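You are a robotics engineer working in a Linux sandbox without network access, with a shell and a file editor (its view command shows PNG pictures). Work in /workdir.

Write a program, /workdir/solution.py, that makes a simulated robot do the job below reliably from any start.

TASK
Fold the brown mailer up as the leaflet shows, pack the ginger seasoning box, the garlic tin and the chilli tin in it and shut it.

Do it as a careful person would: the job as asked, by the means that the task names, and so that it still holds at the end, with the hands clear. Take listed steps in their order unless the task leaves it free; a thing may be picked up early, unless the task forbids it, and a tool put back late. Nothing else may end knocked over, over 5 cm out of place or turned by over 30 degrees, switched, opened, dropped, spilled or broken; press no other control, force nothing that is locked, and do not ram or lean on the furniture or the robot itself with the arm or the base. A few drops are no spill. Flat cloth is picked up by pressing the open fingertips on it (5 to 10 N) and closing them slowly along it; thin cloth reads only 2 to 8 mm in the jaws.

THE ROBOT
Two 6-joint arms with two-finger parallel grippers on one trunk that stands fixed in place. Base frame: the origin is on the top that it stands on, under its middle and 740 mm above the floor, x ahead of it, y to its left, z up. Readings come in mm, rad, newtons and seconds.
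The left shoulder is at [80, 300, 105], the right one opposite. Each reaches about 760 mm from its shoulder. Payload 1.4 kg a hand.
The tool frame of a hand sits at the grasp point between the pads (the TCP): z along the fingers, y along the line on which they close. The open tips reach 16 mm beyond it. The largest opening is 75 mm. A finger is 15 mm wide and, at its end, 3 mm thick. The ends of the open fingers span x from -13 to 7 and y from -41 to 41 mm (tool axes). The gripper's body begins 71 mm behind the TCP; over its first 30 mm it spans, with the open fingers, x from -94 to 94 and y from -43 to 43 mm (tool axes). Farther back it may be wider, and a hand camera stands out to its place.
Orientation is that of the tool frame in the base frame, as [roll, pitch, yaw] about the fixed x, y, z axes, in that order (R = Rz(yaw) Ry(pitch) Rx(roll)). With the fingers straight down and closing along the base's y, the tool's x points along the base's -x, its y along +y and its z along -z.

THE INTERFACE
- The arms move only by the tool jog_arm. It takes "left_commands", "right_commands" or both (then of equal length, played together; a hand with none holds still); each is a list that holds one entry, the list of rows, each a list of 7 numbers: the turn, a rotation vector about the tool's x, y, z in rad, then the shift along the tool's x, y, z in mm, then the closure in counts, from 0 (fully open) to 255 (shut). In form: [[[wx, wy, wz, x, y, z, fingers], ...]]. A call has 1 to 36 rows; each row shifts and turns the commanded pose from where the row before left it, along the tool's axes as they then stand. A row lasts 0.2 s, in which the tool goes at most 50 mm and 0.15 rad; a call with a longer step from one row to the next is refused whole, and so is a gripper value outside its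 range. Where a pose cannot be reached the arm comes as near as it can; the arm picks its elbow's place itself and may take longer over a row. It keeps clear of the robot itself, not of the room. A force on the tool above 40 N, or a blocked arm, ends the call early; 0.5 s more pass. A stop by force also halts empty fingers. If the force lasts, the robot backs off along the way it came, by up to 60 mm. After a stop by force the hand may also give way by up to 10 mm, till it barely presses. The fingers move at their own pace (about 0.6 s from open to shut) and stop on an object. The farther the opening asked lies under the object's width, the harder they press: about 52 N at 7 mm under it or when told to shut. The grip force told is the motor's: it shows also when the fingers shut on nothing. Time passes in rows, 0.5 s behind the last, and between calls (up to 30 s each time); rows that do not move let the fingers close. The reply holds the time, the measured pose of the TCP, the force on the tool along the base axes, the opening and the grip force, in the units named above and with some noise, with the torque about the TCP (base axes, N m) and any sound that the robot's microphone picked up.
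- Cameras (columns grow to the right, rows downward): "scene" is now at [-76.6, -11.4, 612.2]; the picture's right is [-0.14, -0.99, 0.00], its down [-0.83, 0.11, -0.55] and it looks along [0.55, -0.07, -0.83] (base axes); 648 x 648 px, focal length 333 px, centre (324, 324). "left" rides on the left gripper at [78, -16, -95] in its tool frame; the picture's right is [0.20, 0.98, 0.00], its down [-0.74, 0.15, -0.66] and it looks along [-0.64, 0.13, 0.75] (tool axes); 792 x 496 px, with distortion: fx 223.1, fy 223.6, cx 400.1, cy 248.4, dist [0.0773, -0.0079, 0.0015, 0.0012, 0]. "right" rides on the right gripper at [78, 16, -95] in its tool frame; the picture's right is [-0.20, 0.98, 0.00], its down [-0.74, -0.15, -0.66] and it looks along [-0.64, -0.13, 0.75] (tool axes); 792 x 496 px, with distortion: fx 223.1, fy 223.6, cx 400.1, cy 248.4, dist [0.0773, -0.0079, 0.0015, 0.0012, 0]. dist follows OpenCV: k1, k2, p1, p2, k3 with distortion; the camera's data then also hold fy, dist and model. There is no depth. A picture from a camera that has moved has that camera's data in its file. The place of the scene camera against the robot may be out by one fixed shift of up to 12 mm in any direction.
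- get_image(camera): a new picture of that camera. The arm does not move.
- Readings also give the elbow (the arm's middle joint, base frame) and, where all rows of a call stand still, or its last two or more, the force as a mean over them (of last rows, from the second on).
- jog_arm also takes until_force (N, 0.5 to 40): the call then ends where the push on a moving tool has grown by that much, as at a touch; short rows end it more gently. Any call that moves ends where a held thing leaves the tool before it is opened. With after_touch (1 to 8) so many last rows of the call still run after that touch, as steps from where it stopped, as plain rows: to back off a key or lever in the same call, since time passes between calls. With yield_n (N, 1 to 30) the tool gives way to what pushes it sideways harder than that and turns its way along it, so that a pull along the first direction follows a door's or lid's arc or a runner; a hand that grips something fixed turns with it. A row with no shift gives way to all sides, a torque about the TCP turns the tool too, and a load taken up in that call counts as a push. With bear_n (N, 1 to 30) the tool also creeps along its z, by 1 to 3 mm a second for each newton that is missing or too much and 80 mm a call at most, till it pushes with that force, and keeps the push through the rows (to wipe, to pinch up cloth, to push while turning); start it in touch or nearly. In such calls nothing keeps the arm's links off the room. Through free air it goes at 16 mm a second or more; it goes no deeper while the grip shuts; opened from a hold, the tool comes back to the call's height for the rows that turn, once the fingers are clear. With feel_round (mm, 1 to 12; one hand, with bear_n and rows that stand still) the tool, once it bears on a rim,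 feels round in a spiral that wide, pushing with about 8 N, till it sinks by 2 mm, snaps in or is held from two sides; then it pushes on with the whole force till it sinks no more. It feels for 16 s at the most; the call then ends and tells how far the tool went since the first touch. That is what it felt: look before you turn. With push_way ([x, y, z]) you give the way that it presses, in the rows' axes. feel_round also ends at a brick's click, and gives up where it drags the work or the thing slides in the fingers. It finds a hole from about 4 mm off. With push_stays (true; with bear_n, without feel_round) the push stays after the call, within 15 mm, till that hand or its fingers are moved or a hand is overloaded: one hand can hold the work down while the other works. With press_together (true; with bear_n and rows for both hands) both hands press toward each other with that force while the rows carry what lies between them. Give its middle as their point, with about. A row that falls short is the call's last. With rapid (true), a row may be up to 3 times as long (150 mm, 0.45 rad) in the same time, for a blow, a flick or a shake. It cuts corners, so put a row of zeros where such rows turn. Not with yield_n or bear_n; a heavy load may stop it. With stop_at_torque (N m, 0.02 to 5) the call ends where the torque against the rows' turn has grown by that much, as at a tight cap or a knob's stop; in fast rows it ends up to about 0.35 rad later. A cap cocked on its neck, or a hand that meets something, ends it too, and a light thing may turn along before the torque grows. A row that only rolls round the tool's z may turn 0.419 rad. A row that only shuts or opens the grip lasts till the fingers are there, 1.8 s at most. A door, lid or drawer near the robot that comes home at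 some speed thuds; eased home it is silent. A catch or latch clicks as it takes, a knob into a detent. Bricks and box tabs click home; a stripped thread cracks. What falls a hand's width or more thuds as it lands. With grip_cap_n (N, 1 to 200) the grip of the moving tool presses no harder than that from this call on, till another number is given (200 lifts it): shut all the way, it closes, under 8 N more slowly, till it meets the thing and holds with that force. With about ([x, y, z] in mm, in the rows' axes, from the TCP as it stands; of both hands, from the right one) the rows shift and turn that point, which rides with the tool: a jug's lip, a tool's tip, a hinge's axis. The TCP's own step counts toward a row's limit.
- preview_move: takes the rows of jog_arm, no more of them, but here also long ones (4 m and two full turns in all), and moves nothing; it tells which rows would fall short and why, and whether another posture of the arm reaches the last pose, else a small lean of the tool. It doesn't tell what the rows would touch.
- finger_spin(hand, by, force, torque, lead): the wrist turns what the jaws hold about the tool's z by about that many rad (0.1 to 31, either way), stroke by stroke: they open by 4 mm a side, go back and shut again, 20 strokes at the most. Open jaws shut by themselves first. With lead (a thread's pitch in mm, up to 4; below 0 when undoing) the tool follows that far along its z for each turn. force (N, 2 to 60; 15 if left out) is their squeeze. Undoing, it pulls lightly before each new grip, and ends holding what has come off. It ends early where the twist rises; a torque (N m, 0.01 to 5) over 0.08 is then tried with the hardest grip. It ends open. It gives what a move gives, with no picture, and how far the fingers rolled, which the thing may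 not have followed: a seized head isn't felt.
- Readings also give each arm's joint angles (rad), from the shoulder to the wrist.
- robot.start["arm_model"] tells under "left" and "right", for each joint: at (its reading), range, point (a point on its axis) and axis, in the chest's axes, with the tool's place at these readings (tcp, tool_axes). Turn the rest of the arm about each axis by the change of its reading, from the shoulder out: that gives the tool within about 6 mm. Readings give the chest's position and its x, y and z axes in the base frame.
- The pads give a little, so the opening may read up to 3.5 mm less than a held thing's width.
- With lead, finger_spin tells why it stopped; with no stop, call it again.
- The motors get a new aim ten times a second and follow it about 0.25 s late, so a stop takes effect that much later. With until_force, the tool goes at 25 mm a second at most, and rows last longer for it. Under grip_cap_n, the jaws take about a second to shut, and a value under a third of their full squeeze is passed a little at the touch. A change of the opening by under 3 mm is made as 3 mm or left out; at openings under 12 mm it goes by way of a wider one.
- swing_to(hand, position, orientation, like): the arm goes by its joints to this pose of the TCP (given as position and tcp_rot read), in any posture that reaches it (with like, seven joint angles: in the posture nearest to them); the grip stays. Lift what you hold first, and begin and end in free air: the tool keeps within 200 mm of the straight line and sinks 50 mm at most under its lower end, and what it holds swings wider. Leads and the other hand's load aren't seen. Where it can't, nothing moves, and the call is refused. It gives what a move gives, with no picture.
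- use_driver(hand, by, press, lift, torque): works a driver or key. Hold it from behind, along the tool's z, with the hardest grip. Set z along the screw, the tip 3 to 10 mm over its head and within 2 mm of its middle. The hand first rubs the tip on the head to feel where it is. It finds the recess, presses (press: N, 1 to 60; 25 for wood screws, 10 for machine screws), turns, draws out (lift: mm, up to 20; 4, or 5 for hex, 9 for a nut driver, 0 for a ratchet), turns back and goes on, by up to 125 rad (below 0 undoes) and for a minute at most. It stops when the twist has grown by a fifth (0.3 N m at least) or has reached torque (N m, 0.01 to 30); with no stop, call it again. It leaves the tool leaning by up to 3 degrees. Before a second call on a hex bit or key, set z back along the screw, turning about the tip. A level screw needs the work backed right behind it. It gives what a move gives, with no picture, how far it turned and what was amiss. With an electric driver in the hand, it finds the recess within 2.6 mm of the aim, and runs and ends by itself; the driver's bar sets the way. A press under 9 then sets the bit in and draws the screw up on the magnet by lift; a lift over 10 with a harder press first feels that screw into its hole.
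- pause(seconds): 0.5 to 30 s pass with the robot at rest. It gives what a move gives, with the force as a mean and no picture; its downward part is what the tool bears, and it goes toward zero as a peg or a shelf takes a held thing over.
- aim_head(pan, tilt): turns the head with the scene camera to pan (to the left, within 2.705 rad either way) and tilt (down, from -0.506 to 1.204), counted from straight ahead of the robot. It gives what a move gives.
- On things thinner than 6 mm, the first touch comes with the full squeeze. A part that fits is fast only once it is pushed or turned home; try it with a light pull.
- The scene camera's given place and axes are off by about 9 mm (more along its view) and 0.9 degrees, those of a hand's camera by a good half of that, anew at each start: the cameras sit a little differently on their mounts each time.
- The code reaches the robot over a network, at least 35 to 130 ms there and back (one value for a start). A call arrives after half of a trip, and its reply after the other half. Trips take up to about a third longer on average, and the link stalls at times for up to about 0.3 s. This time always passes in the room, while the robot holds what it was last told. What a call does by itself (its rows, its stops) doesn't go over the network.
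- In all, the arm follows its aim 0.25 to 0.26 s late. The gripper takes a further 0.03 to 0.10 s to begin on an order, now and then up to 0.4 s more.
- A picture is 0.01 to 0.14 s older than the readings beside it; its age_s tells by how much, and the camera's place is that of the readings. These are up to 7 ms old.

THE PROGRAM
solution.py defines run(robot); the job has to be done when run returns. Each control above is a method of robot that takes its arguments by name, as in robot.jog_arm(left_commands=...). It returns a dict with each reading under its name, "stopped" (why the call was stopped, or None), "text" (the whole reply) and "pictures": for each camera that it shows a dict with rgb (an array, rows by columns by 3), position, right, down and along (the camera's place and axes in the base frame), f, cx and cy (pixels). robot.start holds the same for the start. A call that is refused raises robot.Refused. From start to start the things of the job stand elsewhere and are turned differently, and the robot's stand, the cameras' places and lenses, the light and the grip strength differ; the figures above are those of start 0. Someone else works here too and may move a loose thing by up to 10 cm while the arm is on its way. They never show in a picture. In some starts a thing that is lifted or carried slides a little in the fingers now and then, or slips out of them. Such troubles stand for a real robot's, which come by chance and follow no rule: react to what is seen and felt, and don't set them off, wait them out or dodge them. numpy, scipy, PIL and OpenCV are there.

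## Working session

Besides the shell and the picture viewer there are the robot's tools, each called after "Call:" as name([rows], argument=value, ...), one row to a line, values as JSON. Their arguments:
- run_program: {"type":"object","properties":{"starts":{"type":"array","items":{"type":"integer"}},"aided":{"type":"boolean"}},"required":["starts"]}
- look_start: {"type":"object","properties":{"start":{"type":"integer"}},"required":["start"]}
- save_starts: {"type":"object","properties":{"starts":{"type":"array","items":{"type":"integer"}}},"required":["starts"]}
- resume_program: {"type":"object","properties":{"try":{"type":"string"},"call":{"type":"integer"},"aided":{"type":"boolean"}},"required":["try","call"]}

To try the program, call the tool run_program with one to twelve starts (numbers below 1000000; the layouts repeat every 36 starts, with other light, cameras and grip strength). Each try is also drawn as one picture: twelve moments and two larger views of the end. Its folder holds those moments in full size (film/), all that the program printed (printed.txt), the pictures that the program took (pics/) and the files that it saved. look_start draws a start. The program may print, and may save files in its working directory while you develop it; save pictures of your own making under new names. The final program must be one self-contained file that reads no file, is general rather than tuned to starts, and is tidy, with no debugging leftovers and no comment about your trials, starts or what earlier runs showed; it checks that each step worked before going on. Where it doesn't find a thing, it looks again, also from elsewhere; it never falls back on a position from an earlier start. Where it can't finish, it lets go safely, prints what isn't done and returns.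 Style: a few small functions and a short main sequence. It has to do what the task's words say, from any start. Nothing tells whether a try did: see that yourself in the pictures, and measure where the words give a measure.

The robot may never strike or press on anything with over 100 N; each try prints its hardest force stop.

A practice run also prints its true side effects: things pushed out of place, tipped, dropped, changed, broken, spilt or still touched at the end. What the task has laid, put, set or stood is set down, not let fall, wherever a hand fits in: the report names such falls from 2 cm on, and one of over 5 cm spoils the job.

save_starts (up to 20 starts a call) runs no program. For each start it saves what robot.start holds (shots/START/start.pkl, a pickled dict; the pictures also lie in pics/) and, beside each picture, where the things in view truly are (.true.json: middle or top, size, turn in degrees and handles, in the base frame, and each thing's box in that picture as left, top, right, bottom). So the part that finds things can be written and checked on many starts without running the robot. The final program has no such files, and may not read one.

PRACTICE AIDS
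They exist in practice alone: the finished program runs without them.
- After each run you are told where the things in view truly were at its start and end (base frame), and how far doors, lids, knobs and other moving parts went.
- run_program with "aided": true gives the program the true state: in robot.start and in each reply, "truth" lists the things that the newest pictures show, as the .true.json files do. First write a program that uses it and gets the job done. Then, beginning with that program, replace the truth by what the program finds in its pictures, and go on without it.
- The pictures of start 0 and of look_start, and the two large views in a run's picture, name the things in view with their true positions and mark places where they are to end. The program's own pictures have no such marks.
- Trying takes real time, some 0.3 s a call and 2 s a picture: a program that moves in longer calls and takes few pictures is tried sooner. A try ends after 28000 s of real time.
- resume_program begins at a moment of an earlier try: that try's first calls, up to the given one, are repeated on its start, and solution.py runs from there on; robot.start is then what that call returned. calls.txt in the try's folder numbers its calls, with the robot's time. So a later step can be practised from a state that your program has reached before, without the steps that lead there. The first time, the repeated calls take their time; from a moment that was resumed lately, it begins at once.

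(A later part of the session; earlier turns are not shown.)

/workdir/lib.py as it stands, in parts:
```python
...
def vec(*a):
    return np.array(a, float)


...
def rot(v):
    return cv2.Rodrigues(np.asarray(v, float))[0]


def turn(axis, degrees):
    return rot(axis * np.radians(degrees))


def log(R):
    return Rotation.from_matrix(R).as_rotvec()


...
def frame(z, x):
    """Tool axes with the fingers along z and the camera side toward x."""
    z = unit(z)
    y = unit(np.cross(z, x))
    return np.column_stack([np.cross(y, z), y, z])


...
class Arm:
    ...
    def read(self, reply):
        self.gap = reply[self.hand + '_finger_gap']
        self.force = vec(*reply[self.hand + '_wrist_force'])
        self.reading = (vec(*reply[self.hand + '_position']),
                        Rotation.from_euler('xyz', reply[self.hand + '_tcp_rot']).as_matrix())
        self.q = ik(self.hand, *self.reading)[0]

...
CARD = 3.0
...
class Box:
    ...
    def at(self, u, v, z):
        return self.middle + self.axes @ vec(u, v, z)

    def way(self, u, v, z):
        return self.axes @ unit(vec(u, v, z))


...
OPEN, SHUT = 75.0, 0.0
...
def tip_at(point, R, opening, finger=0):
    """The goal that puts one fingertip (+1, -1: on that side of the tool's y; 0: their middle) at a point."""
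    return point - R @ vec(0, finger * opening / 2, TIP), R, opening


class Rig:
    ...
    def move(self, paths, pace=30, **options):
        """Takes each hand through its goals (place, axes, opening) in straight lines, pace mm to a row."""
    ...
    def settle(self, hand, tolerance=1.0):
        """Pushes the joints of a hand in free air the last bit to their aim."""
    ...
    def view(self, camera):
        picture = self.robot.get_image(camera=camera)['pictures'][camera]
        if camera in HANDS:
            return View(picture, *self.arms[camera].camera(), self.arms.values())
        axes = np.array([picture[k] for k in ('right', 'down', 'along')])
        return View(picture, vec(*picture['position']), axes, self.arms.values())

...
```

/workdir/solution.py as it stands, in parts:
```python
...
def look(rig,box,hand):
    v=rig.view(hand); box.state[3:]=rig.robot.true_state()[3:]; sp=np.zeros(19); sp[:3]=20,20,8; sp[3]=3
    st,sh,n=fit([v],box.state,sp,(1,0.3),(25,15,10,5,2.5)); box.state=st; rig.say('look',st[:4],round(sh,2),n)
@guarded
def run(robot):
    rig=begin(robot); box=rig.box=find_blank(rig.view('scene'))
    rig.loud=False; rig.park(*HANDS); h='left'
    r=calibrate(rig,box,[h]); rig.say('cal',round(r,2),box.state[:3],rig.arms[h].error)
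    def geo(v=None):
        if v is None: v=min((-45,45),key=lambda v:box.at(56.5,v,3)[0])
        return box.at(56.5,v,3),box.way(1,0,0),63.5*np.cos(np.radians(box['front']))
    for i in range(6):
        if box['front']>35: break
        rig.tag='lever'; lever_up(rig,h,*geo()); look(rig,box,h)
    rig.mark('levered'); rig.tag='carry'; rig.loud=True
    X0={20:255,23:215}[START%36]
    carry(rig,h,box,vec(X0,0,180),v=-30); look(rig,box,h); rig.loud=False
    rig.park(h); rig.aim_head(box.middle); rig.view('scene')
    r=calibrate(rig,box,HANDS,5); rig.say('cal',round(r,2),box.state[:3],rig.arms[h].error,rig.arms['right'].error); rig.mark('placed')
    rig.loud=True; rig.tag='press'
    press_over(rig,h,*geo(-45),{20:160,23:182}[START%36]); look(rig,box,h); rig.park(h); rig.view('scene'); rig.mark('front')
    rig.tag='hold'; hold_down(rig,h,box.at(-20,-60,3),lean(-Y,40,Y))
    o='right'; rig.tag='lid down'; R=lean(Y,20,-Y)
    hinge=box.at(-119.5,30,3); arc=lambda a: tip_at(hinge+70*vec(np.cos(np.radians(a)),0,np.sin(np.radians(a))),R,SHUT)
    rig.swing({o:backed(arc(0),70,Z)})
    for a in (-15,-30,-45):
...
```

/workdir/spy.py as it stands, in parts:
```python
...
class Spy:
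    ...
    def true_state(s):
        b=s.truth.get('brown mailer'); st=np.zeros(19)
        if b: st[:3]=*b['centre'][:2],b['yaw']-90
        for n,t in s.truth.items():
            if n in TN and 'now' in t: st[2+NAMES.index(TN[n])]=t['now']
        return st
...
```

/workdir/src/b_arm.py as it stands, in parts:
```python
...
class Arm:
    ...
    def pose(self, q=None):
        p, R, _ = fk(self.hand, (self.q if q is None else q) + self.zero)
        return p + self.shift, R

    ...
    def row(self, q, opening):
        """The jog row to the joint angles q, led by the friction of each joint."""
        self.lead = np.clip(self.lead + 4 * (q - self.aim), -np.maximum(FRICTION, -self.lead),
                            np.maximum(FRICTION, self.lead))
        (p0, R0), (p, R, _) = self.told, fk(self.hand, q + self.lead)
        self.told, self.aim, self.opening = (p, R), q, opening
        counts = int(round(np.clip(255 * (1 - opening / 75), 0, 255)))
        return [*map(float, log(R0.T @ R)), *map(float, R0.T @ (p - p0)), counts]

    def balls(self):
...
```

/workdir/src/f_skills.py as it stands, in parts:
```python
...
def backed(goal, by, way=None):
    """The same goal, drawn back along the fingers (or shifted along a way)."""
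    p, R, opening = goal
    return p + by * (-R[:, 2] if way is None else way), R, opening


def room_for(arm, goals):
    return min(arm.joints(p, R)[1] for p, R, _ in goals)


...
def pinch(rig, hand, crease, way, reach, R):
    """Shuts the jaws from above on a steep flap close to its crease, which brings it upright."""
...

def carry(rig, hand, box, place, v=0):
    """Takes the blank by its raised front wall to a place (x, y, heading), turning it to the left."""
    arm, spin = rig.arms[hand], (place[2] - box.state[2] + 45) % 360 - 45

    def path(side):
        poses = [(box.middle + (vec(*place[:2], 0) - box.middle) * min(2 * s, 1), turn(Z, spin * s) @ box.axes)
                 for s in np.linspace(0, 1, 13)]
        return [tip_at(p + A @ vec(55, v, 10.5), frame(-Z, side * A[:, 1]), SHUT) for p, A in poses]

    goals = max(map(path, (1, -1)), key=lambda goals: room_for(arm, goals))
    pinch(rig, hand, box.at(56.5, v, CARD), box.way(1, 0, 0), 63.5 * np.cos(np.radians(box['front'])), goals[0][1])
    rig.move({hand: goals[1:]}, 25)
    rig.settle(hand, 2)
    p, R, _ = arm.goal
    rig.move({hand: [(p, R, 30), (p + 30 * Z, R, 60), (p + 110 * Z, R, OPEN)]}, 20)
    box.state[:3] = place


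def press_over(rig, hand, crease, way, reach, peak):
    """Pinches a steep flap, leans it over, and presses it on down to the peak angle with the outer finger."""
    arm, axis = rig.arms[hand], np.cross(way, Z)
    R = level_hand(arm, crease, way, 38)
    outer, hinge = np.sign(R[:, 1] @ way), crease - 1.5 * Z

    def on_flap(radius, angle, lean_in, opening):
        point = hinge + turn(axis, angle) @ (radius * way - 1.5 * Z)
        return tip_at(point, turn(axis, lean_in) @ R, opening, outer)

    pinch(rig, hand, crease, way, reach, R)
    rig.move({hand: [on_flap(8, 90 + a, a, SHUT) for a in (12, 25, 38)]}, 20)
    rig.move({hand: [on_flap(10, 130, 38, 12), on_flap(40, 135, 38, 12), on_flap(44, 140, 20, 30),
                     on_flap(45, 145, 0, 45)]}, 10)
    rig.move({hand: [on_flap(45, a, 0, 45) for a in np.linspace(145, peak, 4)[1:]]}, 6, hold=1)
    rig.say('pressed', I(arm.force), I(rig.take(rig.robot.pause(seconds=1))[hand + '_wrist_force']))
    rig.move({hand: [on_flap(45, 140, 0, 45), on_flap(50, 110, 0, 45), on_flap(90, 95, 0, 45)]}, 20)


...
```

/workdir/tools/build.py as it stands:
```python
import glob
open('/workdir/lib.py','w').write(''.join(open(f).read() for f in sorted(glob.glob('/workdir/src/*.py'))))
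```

```bash
cd /workdir && ls -la . start0 start0/pics out runs/016_start20 | head -120; cat runs/016_start20/log.txt | tail -60
```

```text
.:
total 120
drwxr-xr-x 12 agent agent  4096 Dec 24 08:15 .
drwxr-xr-x 22 root  root   4096 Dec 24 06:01 ..
drwx------  3 agent agent  4096 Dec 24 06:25 .config
drwxr-xr-x  2 agent agent  4096 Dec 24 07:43 __pycache__
drwxr-xr-x  2 agent agent  4096 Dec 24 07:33 cal
-rw-r--r--  1 agent agent  2452 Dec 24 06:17 core.py
-rw-r--r--  1 agent agent  5089 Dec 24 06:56 dev.py
-rw-r--r--  1 agent agent 34512 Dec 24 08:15 lib.py
-rw-r--r--  1 agent agent   809 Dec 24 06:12 lib0.py
drwxr-xr-x  2 agent agent  4096 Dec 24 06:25 out
drwxr-xr-x  2 agent agent  4096 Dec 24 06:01 pics
drwxr-xr-x 36 agent agent  4096 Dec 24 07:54 runs
drwxr-xr-x 38 agent agent  4096 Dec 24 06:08 shots
-rw-r--r--  1 agent agent  2271 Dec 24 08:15 solution.py
-rw-r--r--  1 agent agent  4588 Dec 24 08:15 spy.py
drwxr-xr-x  2 agent agent  4096 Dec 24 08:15 src
drwxr-xr-x  3 agent agent  4096 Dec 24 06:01 start0
drwxr-xr-x  2 agent agent  4096 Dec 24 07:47 tools

out:
total 14664
drwxr-xr-x  2 agent agent    4096 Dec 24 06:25 .
drwxr-xr-x 12 agent agent    4096 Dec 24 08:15 ..
-rw-r--r--  1 agent agent 1051509 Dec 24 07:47 a.png
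-rw-r--r--  1 agent agent  539134 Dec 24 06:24 b.png
-rw-r--r--  1 agent agent 4475573 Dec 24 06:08 m0.png
-rw-r--r--  1 agent agent 4397065 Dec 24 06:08 m1.png
-rw-r--r--  1 agent agent 4530969 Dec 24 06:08 m2.png
-rw-r--r--  1 agent agent    3534 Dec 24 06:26 top.txt

runs/016_start20:
total 1240
drwxr-xr-x  5 agent agent    4096 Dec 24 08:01 .
drwxr-xr-x 36 agent agent    4096 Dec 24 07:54 ..
-rw-r--r--  1 agent agent    2595 Jan  1  1970 calls.txt
drwxr-xr-x  2 agent agent    4096 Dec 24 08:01 film
-rw-r--r--  1 agent agent 1222952 Jan  1  1970 film.png
-rw-r--r--  1 agent agent    2193 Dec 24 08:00 log.txt
-rw-r--r--  1 agent agent   10468 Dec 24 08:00 mark_front.pkl
drwxr-xr-x  2 agent agent    4096 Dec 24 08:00 pics
-rw-r--r--  1 agent agent       0 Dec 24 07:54 printed.txt
-rw-r--r--  1 agent agent    3464 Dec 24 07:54 solution.py
drwxr-xr-x  2 agent agent    4096 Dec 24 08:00 v

start0:
total 12
drwxr-xr-x  3 agent agent 4096 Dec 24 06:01 .
drwxr-xr-x 12 agent agent 4096 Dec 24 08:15 ..
drwxr-xr-x  2 agent agent 4096 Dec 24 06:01 pics

start0/pics:
total 1432
drwxr-xr-x 2 agent agent   4096 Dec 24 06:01 .
drwxr-xr-x 3 agent agent   4096 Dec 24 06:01 ..
-rw-r--r-- 1 agent agent    271 Jan  1  1970 000_left.json
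-rw-r--r-- 1 agent agent 402329 Jan  1  1970 000_left.png
-rw-r--r-- 1 agent agent    275 Jan  1  1970 000_right.json
-rw-r--r-- 1 agent agent 425426 Jan  1  1970 000_right.png
-rw-r--r-- 1 agent agent    195 Jan  1  1970 000_scene.json
-rw-r--r-- 1 agent agent 614263 Jan  1  1970 000_scene.png
#17 t=37 cal 0.62 [246.4 114.1  14.2] [-0.   0.4 -0.6  1.  -0.2 -4.5  0.   0.  -0.2 -7.9  4.6  6.1  0.3 -0.5  0.1] | T(246,115,2)15 
#29 t=59  [-2>0 g67 F20 t-2,-4] [7>10 g64 F19 t-1,-3] [13>16 g64 F19 t-1,-3] [19>22 g64 F20 t-1,-2] [25>5 g46 F12 t5,-1] [30>5 g25 F0 t13,1] | T(256,118,2)14 fr=5
#31 t=62 look [253.3 114.7  13.6   4.3] 0.95 150 | T(252,116,2)14 fr=5
#43 t=81  [-2>4 g66 F19 t-2,-4] [6>14 g66 F19 t-3,-3] [13>21 g66 F21 t-2,-3] [19>7 g51 F15 t5,-2] [24>7 g36 F5 t9,-1] | T(260,118,2)14 fr=7
#45 t=83 look [256.9 114.3  13.7   6.7] 0.96 150 | T(257,116,2)15 fr=7
#61 t=106  [-2>7 g66 F19 t-1,-4] [7>16 g61 F17 t2,-3] [13>22 g60 F19 t1,-3] [19>28 g60 F18 t1,-2] [26>34 g60 F17 t2,-1] [32>40 g60 F18 t2,-1] [38>47 g59 F17 t2,-0] [44>53 g59 F12 t2,-0] [50>59 g59 F12 t2,0] | T(259,117,2)14 fr=59
#63 t=109 look [259.7 115.4  13.4  25.4] 0.92 149 | T(258,117,2)14 fr=25
#79 t=132  [-3>26 g56 F20 t1,-4] [8>37 g54 F21 t1,-3] [13>42 g54 F19 t1,-3] [20>49 g54 F20 t1,-2] [26>55 g53 F22 t1,-2] [32>61 g53 F21 t0,-2] [38>68 g53 F20 t0,-1] [44>74 g53 F16 t1,-0] [51>81 g52 F14 t2,-0] | T(263,118,2)14 fr=81
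#81 t=135 look [264.7 117.3  13.7  39.7] 0.95 156 | T(264,118,2)14 fr=39
#90 t=151  [-3>46 g42 F22 t-0,-4] [6>73 g25 F19 t1,-3] [10>91 g10 F17 t2,-3] | T(268,119,2)15 fr=91
#92 t=153 look [266.4 117.5  14.1  46. ] 0.93 162 | T(268,119,2)15 fr=46
#98 t=161 shut 1.9 | T(266,119,2)14 fr=90
#100 t=162 held 10 0 1.9 (2,0,4) | T(263,119,2)14 fr=99
#102 t=165 look [259.  114.6  14.9  51.4] 0.94 149 | T(260,116,2)16 fr=51
#108 t=173 shut 1.9 | T(258,117,2)15 fr=90
#110 t=175 held 25 0 2.1 (-2,-1,10) | T(254,117,2)15 fr=114
#112 t=178 look [262.5 113.7  14.9  58.3] 0.93 154 | T(263,116,2)16 fr=58
#119 t=186 shut 2.1 | T(260,114,2)15 fr=90
#121 t=189 held 40 0 2.1 (-2,0,6) | T(262,116,2)15 fr=130
#123 t=192 look [266.2 112.2  15.4  67.4] 0.9 162 | T(264,114,2)16 fr=66
#129 t=199 shut 2.1 | T(264,114,2)15 fr=90
#131 t=202 held 52 0 2.2 (-2,1,8) | T(264,114,2)15 fr=140 fe+=-4 fe-=-4
#133 t=205 look [267.7 110.2  15.8  74.4] 0.87 155 | T(265,113,2)17 fr=73
#134 t=221 wait | T(265,113,2)17 fr=73
#135 t=237 wait | T(265,113,2)17 fr=73
#136 t=237 MARK front | T(265,113,2)17 fr=73
```

View /workdir/start0/pics/000_scene.png

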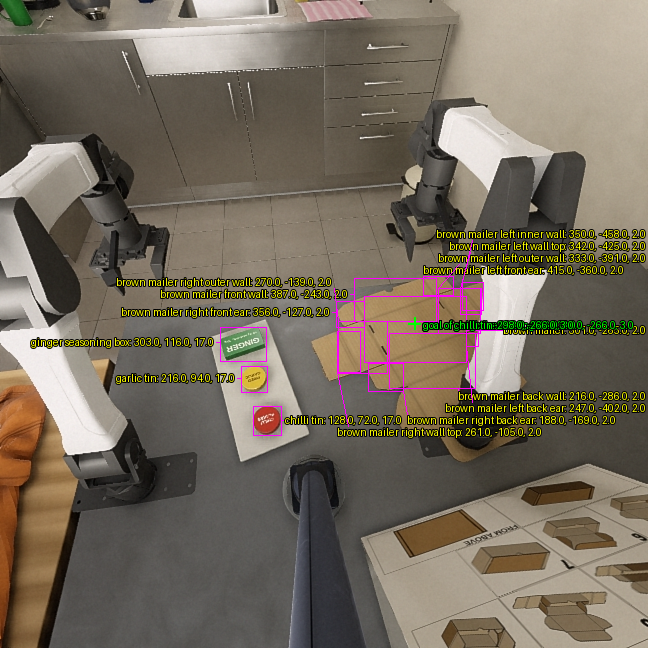

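```bash
cd /workdir && python3 - <<'E'
import re
s=open('src/f_skills.py').read()
a=s.index('def carry('); b=s.index('def press_over(')
s=s[:a]+'''def carry(rig, hand, box, place, v=0):
    """Takes the blank by its raised front wall toward a place (x, y, heading), as far as the wrist turns."""
    arm, spin = rig.arms[hand], (place[2] - box.state[2] + 45) % 360 - 45
    shift = vec(*place[:2], 0) - box.middle
    states = [(box.middle + shift * s, box.state[2]) for s in np.linspace(0, 1, 5)]
    states += [(box.middle + shift, box.state[2] + spin * s) for s in np.linspace(0, 1, 19)[1:]]

    def path(side):
        goals = []
        for middle, front in states:
            A = turn(Z, front)
            goals.append(tip_at(middle + A @ vec(55, v, 10.5), frame(-Z, side * A[:, 1]), SHUT))
            if room_for(arm, goals[-1:]) < 0.08:
                return goals[:-1]
        return goals

    goals = max(map(path, (1, -1)), key=len)
    pinch(rig, hand, box.at(56.5, v, CARD), box.way(1, 0, 0), 63.5 * np.cos(np.radians(box['front'])), goals[0][1])
    rig.move({hand: goals[1:]}, 25)
    rig.settle(hand, 2)
    p, R, _ = arm.goal
    rig.move({hand: [(p, R, 30), (p + 30 * Z, R, 60), (p + 110 * Z, R, OPEN)]}, 20)
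    middle, front = states[len(goals) - 1]
    box.state[:3] = *middle[:2], front


'''+s[b:]
open('src/f_skills.py','w').write(s)
s=open('solution.py').read()
s=s.replace("    carry(rig,h,box,vec(X0,0,180),v=-30); look(rig,box,h); rig.loud=False\n","    for i in range(3):\n        carry(rig,h,box,vec(X0,0,180),v=-30); look(rig,box,h)\n        if abs(box.state[2]-180)<8: break\n    rig.loud=False\n")
s=s.replace("    v=rig.view(hand); box.state[3:]=rig.robot.true_state()[3:]; sp","    v=rig.view(hand); box.state[3:]=rig.robot.true_state()[3:]\n    if getattr(lib,'DRY',0): box['front']=45\n    sp")
open('solution.py','w').write(s)
E
python3 tools/build.py; for s in 20 23; do python3 tools/dry.py $s; cat /tmp/dry_start$s/log.txt | cut -c1-120 | tail -50; done
```

```text
dry time 197
#25 t=45 MARK levered | T(246,115,2)15 
#26 carry L(345,105,79) e(-3,-1,-1) F(-1,-1,0) g65  | T(246,115,2)15 
#27 carry L(346,103,8) e(-1,-2,-2) F(-1,-1,0) g65  | T(246,115,2)15 
#28 carry L(348,106,10) e(0,0,0) F(-1,-1,0) g65  | T(246,115,2)15 
#29 carry L(322,98,10) e(0,-2,0) F(-1,-1,0) g0  | T(246,115,2)15 
#31 carry L(221,50,11) e(1,-1,0) F(-1,-1,0) g0  | T(246,115,2)15 
#32 carry L(219,53,121) e(-1,0,1) F(-1,-1,0) g75  | T(246,115,2)15 
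#33 t=65 look [255.    0.  152.4  45. ] 1.0 300 | T(246,115,2)15 
#34 carry L(197,63,78) e(0,-2,-2) F(-1,-1,0) g65  | T(246,115,2)15 
#35 carry L(197,63,8) e(0,-1,-2) F(-1,-1,0) g65  | T(246,115,2)15 
#36 carry L(220,53,10) e(0,1,0) F(-1,-1,0) g0  | T(246,115,2)15 
#37 carry L(198,31,10) e(-2,1,0) F(-1,-1,0) g0  | T(246,115,2)15 
#38 carry L(198,31,120) e(-1,1,0) F(-1,-1,0) g75  | T(246,115,2)15 
#39 t=83 look [255.   0. 180.  45.] 1.0 300 | T(246,115,2)15 
#64 t=131 cal 0.0 [255.   0. 180.] [ 0. -0.  0. -0.  0. -0. -0.  0. -0. -0. -0.  0.  0. -0. -0.] [-0.  0.  0. -0.  0. -0
#64 t=131 MARK placed | T(246,115,2)15 
#65 press L(172,43,78) e(-1,-2,-2) F(-1,-1,0) g65  | T(246,115,2)15 
#66 press L(172,43,8) e(-1,-2,-2) F(-1,-1,0) g65  | T(246,115,2)15 
#67 press L(199,46,10) e(-1,1,0) F(-1,-1,0) g0  | T(246,115,2)15 
#68 press L(201,45,9) e(-1,0,1) F(-1,-1,0) g0  | T(246,115,2)15 
#69 press L(258,44,29) e(1,0,0) F(-1,-1,0) g45  | T(246,115,2)15 
#70 press L(265,45,17) e(2,0,-2) F(-1,-1,0) g45  | T(246,115,2)15 
#71 t=149 pressed (-1,-1,0) (-1,-1,0) | T(246,115,2)15 
#72 press L(227,47,93) e(0,2,2) F(-1,-1,0) g45  | T(246,115,2)15 
#73 t=151 look [255.   0. 180.  45.] 1.0 300 | T(246,115,2)15 
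#74 press L(309,302,289) e(-2,2,1) F(-1,-1,0) g75  | T(246,115,2)15 
#75 t=155 MARK front | T(246,115,2)15 
#76 hold L(275,58,87) e(0,-2,-1) F(-1,-1,0) g40  | T(246,115,2)15 
#77 hold L(274,58,13) e(-1,-2,-1) F(-1,-1,0) g40  | T(246,115,2)15 
#78 hold L(274,58,-10) e(-1,-2,-1) F(-1,-1,0) g40  | T(246,115,2)15 
#79 lid down R(442,-29,72) e(-2,1,-1) F(-1,0,0) g0  | T(246,115,2)15 
#80 lid down R(441,-28,-17) e(-1,2,-2) F(-1,0,0) g0  | T(246,115,2)15 
#81 lid down R(435,-28,-31) e(0,2,1) F(-1,0,0) g0  | T(246,115,2)15 
#82 lid down R(425,-30,-46) e(1,0,1) F(-1,0,0) g0  | T(246,115,2)15 
#84 lid down R(424,-31,75) e(-1,-1,0) F(-1,0,0) g0  | T(246,115,2)15 
#85 t=173 lid after | T(246,115,2)15 
#86 front back R(225,-55,113) e(1,0,0) F(-1,0,0) g0  | T(246,115,2)15 
#87 front back R(166,-54,37) e(1,1,0) F(-1,0,0) g0  | T(246,115,2)15 
#88 t=178 F (-1,0,0) | T(246,115,2)15 
#89 front back R(222,-55,114) e(-1,-1,2) F(-1,0,0) g0  | T(246,115,2)15 
#90 front back R(222,-55,114) e(-1,-1,2) F(-1,0,0) g0  | T(246,115,2)15 
#91 front back R(156,-55,21) e(1,0,-1) F(-1,0,0) g0  | T(246,115,2)15 
#92 t=185 F (-1,0,0) | T(246,115,2)15 
#93 front back R(222,-55,114) e(-1,-1,2) F(-1,0,0) g0  | T(246,115,2)15 
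#94 front back R(222,-55,114) e(-1,-1,2) F(-1,0,0) g0  | T(246,115,2)15 
#95 front back R(152,-55,8) e(1,0,-1) F(-1,0,0) g0  | T(246,115,2)15 
#96 t=193 F (-1,0,0) | T(246,115,2)15 
#97 front back R(222,-55,114) e(-1,-1,2) F(-1,0,0) g0  | T(246,115,2)15 
#98 front back L(272,57,81) e(-2,-1,2) F(-1,-1,0) g40  | T(246,115,2)15 
#99 t=197 MARK end | T(246,115,2)15 
dry time 210
#25 t=49 MARK levered | T(229,201,2)347 
#26 carry L(308,152,79) e(1,-3,-1) F(0,-1,0) g65  | T(229,201,2)347 
#27 carry L(307,153,8) e(0,-2,-2) F(0,-1,0) g65  | T(229,201,2)347 
#28 carry L(307,156,10) e(0,0,0) F(0,-1,0) g65  | T(229,201,2)347 
#29 carry L(282,161,10) e(0,-1,0) F(0,-1,0) g0  | T(229,201,2)347 
#31 carry L(185,53,11) e(1,-2,0) F(0,-1,0) g0  | T(229,201,2)347 
#32 carry L(184,55,121) e(-1,1,1) F(0,-1,0) g75  | T(229,201,2)347 
#33 t=75 look [215.    0.  147.7  45. ] 1.0 300 | T(229,201,2)347 
#34 carry L(162,67,78) e(0,-2,-2) F(0,-1,0) g65  | T(229,201,2)347 
#35 carry L(162,68,8) e(0,-1,-2) F(0,-1,0) g65  | T(229,201,2)347 
#36 carry L(185,56,10) e(0,1,0) F(0,-1,0) g0  | T(229,201,2)347 
#37 carry L(159,31,10) e(-1,1,0) F(0,-1,0) g0  | T(229,201,2)347 
#38 carry L(159,31,120) e(-1,1,0) F(0,-1,0) g75  | T(229,201,2)347 
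#39 t=93 look [215.   0. 180.  45.] 1.0 300 | T(229,201,2)347 
#64 t=143 cal 0.0 [215.   0. 180.] [ 0. -0.  0.  0. -0. -0. -0. -0.  0. -0. -0. -0. -0.  0.  0.] [ 0. -0.  0. -0.  0.  0
#64 t=143 MARK placed | T(229,201,2)347 
#65 press L(135,44,78) e(2,-1,-2) F(0,-1,0) g65  | T(229,201,2)347 
#66 press L(135,45,8) e(2,0,-2) F(0,-1,0) g65  | T(229,201,2)347 
#67 press L(162,47,10) e(2,2,0) F(0,-1,0) g0  | T(229,201,2)347 
#68 press L(161,45,9) e(-1,0,1) F(0,-1,0) g0  | T(229,201,2)347 
#69 press L(218,44,29) e(1,-1,0) F(0,-1,0) g45  | T(229,201,2)347 
#70 press L(229,46,0) e(3,1,-2) F(0,-1,0) g45  | T(229,201,2)347 
#71 t=162 pressed (0,-1,0) (0,-1,0) | T(229,201,2)347 
#72 press L(188,47,93) e(0,2,2) F(0,-1,0) g45  | T(229,201,2)347 
#73 t=164 look [215.   0. 180.  45.] 1.0 300 | T(229,201,2)347 
#74 press L(312,302,292) e(1,2,3) F(0,-1,0) g75  | T(229,201,2)347 
#75 t=168 MARK front | T(229,201,2)347 
#76 hold L(234,58,87) e(0,-2,-1) F(0,-1,0) g40  | T(229,201,2)347 
#77 hold L(234,58,13) e(-1,-2,-1) F(0,-1,0) g40  | T(229,201,2)347 
#78 hold L(234,58,-10) e(-1,-2,-1) F(0,-1,0) g40  | T(229,201,2)347 
#79 lid down R(405,-26,73) e(1,3,0) F(-1,0,0) g0  | T(229,201,2)347 
#80 lid down R(401,-28,-17) e(-1,2,-2) F(-1,0,0) g0  | T(229,201,2)347 
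#81 lid down R(395,-29,-34) e(0,1,-2) F(-1,0,0) g0  | T(229,201,2)347 
#82 lid down R(385,-30,-46) e(1,0,1) F(-1,0,0) g0  | T(229,201,2)347 
#84 lid down R(385,-31,76) e(-1,-1,2) F(-1,0,0) g0  | T(229,201,2)347 
#85 t=187 lid after | T(229,201,2)347 
#86 front back R(185,-54,113) e(1,1,0) F(-1,0,0) g0  | T(229,201,2)347 
#87 front back R(126,-54,37) e(1,1,0) F(-1,0,0) g0  | T(229,201,2)347 
#88 t=192 F (-1,0,0) | T(229,201,2)347 
#89 front back R(182,-56,114) e(-1,-1,1) F(-1,0,0) g0  | T(229,201,2)347 
#90 front back R(182,-56,114) e(-1,-1,1) F(-1,0,0) g0  | T(229,201,2)347 
#91 front back R(116,-54,21) e(1,1,-1) F(-1,0,0) g0  | T(229,201,2)347 
#92 t=198 F (-1,0,0) | T(229,201,2)347 
#93 front back R(182,-56,114) e(-1,-1,1) F(-1,0,0) g0  | T(229,201,2)347 
#94 front back R(182,-56,114) e(-1,-1,1) F(-1,0,0) g0  | T(229,201,2)347 
#95 front back R(112,-55,8) e(1,0,-1) F(-1,0,0) g0  | T(229,201,2)347 
#96 t=206 F (-1,0,0) | T(229,201,2)347 
#97 front back R(182,-56,114) e(-1,-1,1) F(-1,0,0) g0  | T(229,201,2)347 
#98 front back L(232,58,81) e(-2,-1,2) F(0,-1,0) g40  | T(229,201,2)347 
#99 t=210 MARK end | T(229,201,2)347 
```

Call:
run_program(starts=[20,23], aided=true)

```text
start 20: the program ran to its end; ended at 102 s after 52 calls; force stops 0; side effects: none; picture: runs/017_start20/film.png
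truly, at the start (base frame, mm): brown mailer middle [246.0, 115.0, 2.0], turned 105.0 degrees; ginger seasoning box middle [297.0, 403.0, 17.0], turned 33.0 degrees; brown mailer inside top [243.0, 114.0, 3.0], turned 105.0 degrees; garlic tin middle [248.0, 478.0, 17.0], turned 33.0 degrees; chilli tin middle [199.0, 553.0, 17.0], turned 33.0 degrees; brown mailer right front ear middle [300.0, 253.0, 2.0], turned to -0.0 degrees (shut 90.0, open 0.0); brown mailer front wall middle [331.0, 137.0, 2.0], turned to 0.0 degrees (shut 90.0, open 0.0); brown mailer right outer wall middle [213.0, 241.0, 2.0], turned to -0.0 degrees (shut 90.0, open 0.0); brown mailer right wall top middle [204.0, 274.0, 2.0], turned to 0.0 degrees (shut 90.0, open 0.0); brown mailer right inner wall middle [196.0, 307.0, 2.0], turned to 0.0 degrees (shut 90.0, open 0.0); white prep board middle [248.0, 478.0, 4.0], turned 33.0 degrees; brown mailer left inner wall middle [297.0, -78.0, 2.0], turned to 0.0 degrees (shut 90.0, open 0.0); brown mailer left wall top middle [288.0, -44.0, 2.0], turned to 0.0 degrees (shut 90.0, open 0.0); brown mailer left front ear middle [361.0, 21.0, 2.0], turned to -0.0 degrees (shut 90.0, open 0.0); brown mailer right back ear middle [132.0, 209.0, 2.0], turned to 0.0 degrees (shut 90.0, open 0.0); brown mailer left outer wall middle [280.0, -11.0, 2.0], turned to -0.0 degrees (shut 90.0, open 0.0)
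truly, at the end (base frame, mm): brown mailer middle [264.0, -6.0, 2.0], turned -130.0 degrees; ginger seasoning box middle [297.0, 403.0, 17.0], turned 33.0 degrees; brown mailer inside top [267.0, -8.0, 3.0], turned -130.0 degrees; brown mailer front wall middle [205.0, 44.0, 25.0], turned to 48.8 degrees (shut 90.0, open 0.0); brown mailer left front ear middle [282.0, 135.0, 24.0], turned to -0.0 degrees (shut 90.0, open 0.0); brown mailer left outer wall middle [347.0, 94.0, 2.0], turned to 0.1 degrees (shut 90.0, open 0.0); brown mailer right front ear middle [128.0, -49.0, 24.0], turned to 0.0 degrees (shut 90.0, open 0.0); brown mailer left wall top middle [370.0, 120.0, 2.0], turned to -0.1 degrees (shut 90.0, open 0.0); brown mailer back wall middle [331.0, -63.0, 2.0], turned to -0.0 degrees (shut 90.0, open 0.0); brown mailer right outer wall middle [180.0, -105.0, 2.0], turned to 0.2 degrees (shut 90.0, open 0.0); brown mailer left inner wall middle [392.0, 147.0, 2.0], turned to -0.1 degrees (shut 90.0, open 0.0); brown mailer left back ear middle [407.0, 30.0, 2.0], turned to 0.4 degrees (shut 90.0, open 0.0); brown mailer right wall top middle [158.0, -132.0, 2.0], turned to -0.2 degrees (shut 90.0, open 0.0); brown mailer right back ear middle [253.0, -153.0, 2.0], turned to 0.2 degrees (shut 90.0, open 0.0); brown mailer right inner wall middle [136.0, -158.0, 2.0], turned to -0.1 degrees (shut 90.0, open 0.0); brown mailer lid middle [397.0, -118.0, 2.0], turned to -0.1 degrees (shut 90.0, open 0.0)
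truly, parts that move: brown mailer right front ear turns from 90 (shut) to 0 (open) degrees: -0 at the start, -0 to -0 on the way, 0 at the end; brown mailer front wall turns from 90 (shut) to 0 (open) degrees: 0 at the start, 0 to 88.2 on the way, 48.8 at the end; brown mailer right outer wall turns from 90 (shut) to 0 (open) degrees: -0 at the start, -0 to 0.5 on the way, 0.2 at the end; brown mailer right wall top turns from 90 (shut) to 0 (open) degrees: 0 at the start, -0.2 to 0 on the way, -0.2 at the end; brown mailer right inner wall turns from 90 (shut) to 0 (open) degrees: 0 at the start, -0.1 to 0 on the way, -0.1 at the end; brown mailer left inner wall turns from 90 (shut) to 0 (open) degrees: 0 at the start, -0.1 to 0 on the way, -0.1 at the end; brown mailer left wall top turns from 90 (shut) to 0 (open) degrees: 0 at the start, -0.2 to 0 on the way, -0.1 at the end; brown mailer left front ear turns from 90 (shut) to 0 (open) degrees: -0 at the start, -0 to -0 on the way, -0 at the end
  File "/workdir/lib.py", line 558, in swing
    return self.play(plans, hold=1)
           ~~~~~~~~~^^^^^^^^^^^^^^^
  File "/workdir/spy.py", line 42, in play
    r=Rig.play(s,plans,**k)
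  File "/workdir/lib.py", line 514, in play
    reply = self.take(self.robot.jog_arm(**rows, **options))
                      ~~~~~~~~~~~~~~~~~~^^^^^^^^^^^^^^^^^^^
  File "/workdir/spy.py", line 21, in call
    r=getattr(s.robot,name)(**k); s.n+=1; s.note(r)
    return self._answer()
           ~~~~~~~~~~~~^^
Refused: row 1 steps farther than a row can; nothing moved

start 23: the program ran to its end; ended at 136 s after 67 calls; force stops 1, the hardest at 40 N; side effects: none; picture: runs/017_start23/film.png
truly, at the start (base frame, mm): brown mailer middle [229.0, 201.0, 2.0], turned 77.0 degrees; ginger seasoning box middle [222.0, 558.0, 17.0], turned 84.0 degrees; brown mailer inside top [225.0, 202.0, 3.0], turned 77.0 degrees; garlic tin middle [133.0, 567.0, 17.0], turned 84.0 degrees; chilli tin middle [43.0, 577.0, 17.0], turned 84.0 degrees; brown mailer right front ear middle [340.0, 298.0, 2.0], turned to -0.0 degrees (shut 90.0, open 0.0); brown mailer front wall middle [314.0, 181.0, 2.0], turned to -0.0 degrees (shut 90.0, open 0.0); brown mailer right outer wall middle [258.0, 327.0, 2.0], turned to -0.0 degrees (shut 90.0, open 0.0); brown mailer right wall top middle [266.0, 361.0, 2.0], turned to 0.0 degrees (shut 90.0, open 0.0); brown mailer right inner wall middle [273.0, 395.0, 2.0], turned to 0.0 degrees (shut 90.0, open 0.0); brown mailer right back ear middle [171.0, 337.0, 2.0], turned to 0.0 degrees (shut 90.0, open 0.0); brown mailer left front ear middle [286.0, 64.0, 2.0], turned to -0.0 degrees (shut 90.0, open 0.0); brown mailer back wall middle [143.0, 220.0, 2.0], turned to -0.0 degrees (shut 90.0, open 0.0); brown mailer left outer wall middle [200.0, 74.0, 2.0], turned to -0.0 degrees (shut 90.0, open 0.0); brown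 mailer right lid wing middle [83.0, 347.0, 2.0], turned to 0.0 degrees (shut 90.0, open 0.0); brown mailer left wall top middle [192.0, 40.0, 2.0], turned to 0.0 degrees (shut 90.0, open 0.0)
truly, at the end (base frame, mm): brown mailer middle [228.0, 3.0, 2.0], turned -90.0 degrees; ginger seasoning box middle [222.0, 558.0, 17.0], turned 84.0 degrees; brown mailer inside top [232.0, 3.0, 3.0], turned -90.0 degrees; garlic tin middle [133.0, 567.0, 17.0], turned 84.0 degrees; brown mailer right inner wall middle [226.0, -196.0, 2.0], turned to -0.0 degrees (shut 90.0, open 0.0); brown mailer left inner wall middle [229.0, 202.0, 2.0], turned to -0.1 degrees (shut 90.0, open 0.0); brown mailer right wall top middle [227.0, -162.0, 2.0], turned to -0.1 degrees (shut 90.0, open 0.0); brown mailer left wall top middle [228.0, 168.0, 2.0], turned to -0.1 degrees (shut 90.0, open 0.0); brown mailer right back ear middle [314.0, -118.0, 2.0], turned to 0.2 degrees (shut 90.0, open 0.0); brown mailer right outer wall middle [227.0, -127.0, 2.0], turned to 0.1 degrees (shut 90.0, open 0.0); brown mailer left back ear middle [315.0, 122.0, 2.0], turned to 0.6 degrees (shut 90.0, open 0.0); brown mailer left outer wall middle [228.0, 133.0, 2.0], turned to 0.3 degrees (shut 90.0, open 0.0); brown mailer right front ear middle [151.0, -117.0, 25.0], turned to -0.0 degrees (shut 90.0, open 0.0); brown mailer left front ear middle [152.0, 123.0, 25.0], turned to 0.1 degrees (shut 90.0, open 0.0); brown mailer right lid wing middle [402.0, -108.0, 1.0], turned to 0.2 degrees (shut 90.0, open 0.0); brown mailer left lid wing middle [403.0, 112.0, 1.0], turned to 0.0 degrees (shut 90.0, open 0.0)
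truly, parts that move: brown mailer right front ear turns from 90 (shut) to 0 (open) degrees: -0 at the start, -0 to -0 on the way, -0 at the end; brown mailer front wall turns from 90 (shut) to 0 (open) degrees: -0 at the start, -0 to 89.1 on the way, 49.9 at the end; brown mailer right outer wall turns from 90 (shut) to 0 (open) degrees: -0 at the start, -0 to 0.8 on the way, 0.1 at the end; brown mailer right wall top turns from 90 (shut) to 0 (open) degrees: 0 at the start, -0.1 to 0 on the way, -0.1 at the end; brown mailer right inner wall turns from 90 (shut) to 0 (open) degrees: 0 at the start, 0 to 0 on the way, -0 at the end; brown mailer right back ear turns from 90 (shut) to 0 (open) degrees: 0 at the start, 0 to 0.2 on the way, 0.2 at the end; brown mailer left front ear turns from 90 (shut) to 0 (open) degrees: -0 at the start, -0 to 0.2 on the way, 0.1 at the end; brown mailer back wall turns from 90 (shut) to 0 (open) degrees: -0 at the start, -0.1 to -0 on the way, -0 at the end
  File "/workdir/lib.py", line 558, in swing
    return self.play(plans, hold=1)
           ~~~~~~~~~^^^^^^^^^^^^^^^
  File "/workdir/spy.py", line 42, in play
    r=Rig.play(s,plans,**k)
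  File "/workdir/lib.py", line 514, in play
    reply = self.take(self.robot.jog_arm(**rows, **options))
                      ~~~~~~~~~~~~~~~~~~^^^^^^^^^^^^^^^^^^^
  File "/workdir/spy.py", line 21, in call
    r=getattr(s.robot,name)(**k); s.n+=1; s.note(r)
    return self._answer()
           ~~~~~~~~~~~~^^
Refused: row 1 steps farther than a row can; nothing moved
```

```bash
cd /workdir && for s in 20 23; do cut -c1-200 runs/017_start$s/log.txt; done; tail -8 runs/017_start20/calls.txt
```

```text
#17 t=37 cal 0.56 [246.5 114.1  14.2] [-0.   0.4 -0.8  1.2 -0.2 -4.4  0.   0.  -0.3 -7.7  4.6  6.   0.3 -0.5  0.1] | T(246,115,2)15 
#27 t=60 look [251.2 114.8  13.8  21. ] 0.95 146 | T(250,116,2)14 fr=21
#37 t=76 look [259.2 118.3  13.4  35.9] 0.96 159 | T(257,119,2)14 fr=35
#37 t=76 MARK levered | T(257,119,2)14 fr=35
#38 carry L(347,108,79) e(-2,-1,-1) F(-2,2,-1) g74  | T(257,119,2)14 fr=35
#39 carry L(343,111,11) e(-5,2,1) F(0,0,0) g74  | T(257,119,2)14 fr=35
#40 carry L(350,107,8) e(1,-2,-2) F(-2,2,0) g74  | T(257,119,2)14 fr=35
#41 carry L(351,106,8) e(3,-3,-2) F(-2,2,0) g74  | T(257,119,2)14 fr=35
#42 carry L(349,108,9) e(1,-1,-1) F(1,0,-1) g74  | T(257,119,2)14 fr=35
#43 carry L(316,106,16) e(-4,4,6) F(1,-2,17) g3  | T(254,123,2)13 fr=88
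#45 carry L(239,44,16) e(9,-12,5) F(2,0,11) g3  | T(267,-13,2)138 fr=83
#46 carry L(239,45,15) e(9,-11,4) F(3,0,16) g4  | T(267,-13,2)139 fr=83
#47 carry L(237,47,13) e(7,-9,2) F(2,0,22) g4  | T(267,-13,2)139 fr=83
#48 carry L(237,47,11) e(7,-9,1) F(3,1,21) g4  | T(267,-13,2)139 fr=84
#49 carry L(237,48,12) e(8,-9,1) F(3,-2,22) g4  | T(267,-13,2)139 fr=84
#50 carry L(227,65,119) e(-3,7,-2) F(0,1,0) g72  | T(264,-6,2)140 fr=49
#51 t=101 look [262.9 -11.5 139.2  48.2] 1.0 142 | T(264,-6,2)140 fr=49
#17 t=37 cal 0.33 [229.1 199.4 -12.5] [-0.  -0.1 -0.5 -3.9  2.5 -0.1  0.   0.   0.1 -1.3  1.3  1.7  0.   0.2  0.1] | T(229,201,2)347 
#27 t=60 look [231.9 196.3 -12.2  19.7] 0.86 163 | T(230,198,2)347 fr=19
#37 t=75 look [235.9 191.4 -10.   38.1] 0.85 172 | T(233,193,2)350 fr=37
#37 t=75 MARK levered | T(233,193,2)350 fr=37
#38 carry L(311,147,79) e(-3,-1,-1) F(0,0,0) g70  | T(233,193,2)350 fr=37
#39 carry L(310,147,8) e(-3,0,-2) F(0,0,1) g70  | T(233,193,2)350 fr=37
#40 carry L(315,146,7) e(2,-1,-3) F(-2,0,-1) g70  | T(233,193,2)350 fr=37
#41 carry L(316,145,10) e(2,-2,0) F(0,0,-1) g70  | T(233,193,2)350 fr=37
#42 carry L(302,150,19) e(16,-3,9) F(-2,0,8) g24 STOP stopped in row 6 (left hand): the force on the tool passed i | T(224,196,2)349 fr=53
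#44 carry L(204,33,18) e(19,-20,7) F(4,-2,12) g2  | T(234,-25,2)145 fr=82
#45 carry L(202,36,15) e(17,-17,4) F(5,-1,18) g2  | T(235,-25,2)146 fr=82
#46 carry L(200,36,13) e(15,-17,2) F(6,2,18) g2  | T(234,-24,2)147 fr=82
#47 carry L(201,37,13) e(16,-17,2) F(4,-1,18) g2  | T(234,-24,2)147 fr=82
#48 carry L(200,36,14) e(15,-17,3) F(6,-2,19) g2  | T(234,-24,2)147 fr=82
#49 carry L(173,56,123) e(-10,2,2) F(0,1,-1) g75  | T(224,-13,2)149 fr=48
#50 t=105 look [225.9 -17.5 149.3  48.4] 0.95 139 | T(224,-13,2)149 fr=48
#51 carry L(166,44,80) e(-6,-5,0) F(1,-1,1) g62  | T(224,-13,2)149 fr=48
#52 carry L(164,47,11) e(-8,-2,1) F(0,0,1) g62  | T(224,-13,2)149 fr=48
#53 carry L(173,45,8) e(1,-4,-2) F(0,-1,1) g62  | T(224,-13,2)149 fr=48
#54 carry L(175,47,9) e(2,-2,-1) F(0,3,-2) g62  | T(224,-13,2)149 fr=48
#55 carry L(172,50,10) e(0,0,0) F(1,2,-1) g62  | T(224,-13,2)149 fr=48
#56 carry L(196,38,12) e(2,2,2) F(-2,3,2) g2  | T(226,-15,2)148 fr=89
#57 carry L(166,31,12) e(5,1,2) F(1,2,2) g2  | T(221,2,2)178 fr=88
#58 carry L(165,32,12) e(5,1,1) F(1,-1,4) g2  | T(221,3,2)179 fr=88
#59 carry L(165,32,12) e(4,2,1) F(3,-3,9) g2  | T(221,3,2)179 fr=88
#60 carry L(165,32,12) e(5,2,1) F(1,-1,9) g2  | T(221,3,2)179 fr=88
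#61 carry L(164,32,12) e(3,1,1) F(2,-3,11) g2  | T(221,3,2)179 fr=88
#62 carry L(153,25,121) e(-7,-5,1) F(-2,2,0) g75  | T(228,3,2)180 fr=50
#63 t=128 look [233.    1.7 180.1  50.5] 0.93 224 | T(228,3,2)180 fr=50
44 92.2 s jog_arm
45 95.7 s jog_arm
46 96.5 s jog_arm
47 97.3 s jog_arm
48 98.1 s jog_arm
49 98.9 s jog_arm
50 101.3 s jog_arm
51 101.4 s get_image
```

```bash
cd /workdir && python3 - <<'E'
s=open('src/b_arm.py').read()
s=s.replace('''        self.told, self.aim, self.opening = (p, R), q, opening
        counts = int(round(np.clip(255 * (1 - opening / 75), 0, 255)))
        return [*map(float, log(R0.T @ R)), *map(float, R0.T @ (p - p0)), counts]
''','''        spin, shift = log(R0.T @ R), R0.T @ (p - p0)
        step = np.r_[spin, shift] / max(1, np.linalg.norm(spin) / 0.148, np.linalg.norm(shift) / 49)
        self.told, self.aim, self.opening = (p0 + R0 @ step[3:], R0 @ rot(step[:3])), q, opening
        return [*map(float, step), int(round(np.clip(255 * (1 - opening / 75), 0, 255)))]
''')
open('src/b_arm.py','w').write(s)
s=open('src/f_skills.py').read()
s=s.replace('''    rig.move({hand: goals[1:]}, 25)
    rig.settle(hand, 2)
    p, R, _ = arm.goal
''','''    lift = arm.pose()[0][2] - goals[0][0][2] + 5
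    rig.move({hand: [backed(goal, lift, Z) for goal in goals]}, 25, hold=1)
    p, R, _ = backed(arm.goal, -4, Z)
''').replace("[(p, R, 30), (p + 30 * Z, R, 60), (p + 110 * Z, R, OPEN)]","[(p, R, SHUT), (p, R, 30), (p + 30 * Z, R, 60), (p + 110 * Z, R, OPEN)]")
open('src/f_skills.py','w').write(s)
s=open('solution.py').read()
s=s.replace("if box['front']>35","if box['front']>43").replace("rig.tag='lever';","rig.tag='lever'; rig.loud=i>1;")
open('solution.py','w').write(s)
E
python3 tools/build.py; for s in 20 23; do python3 tools/dry.py $s; done
```

```text
dry time 198
dry time 211
```

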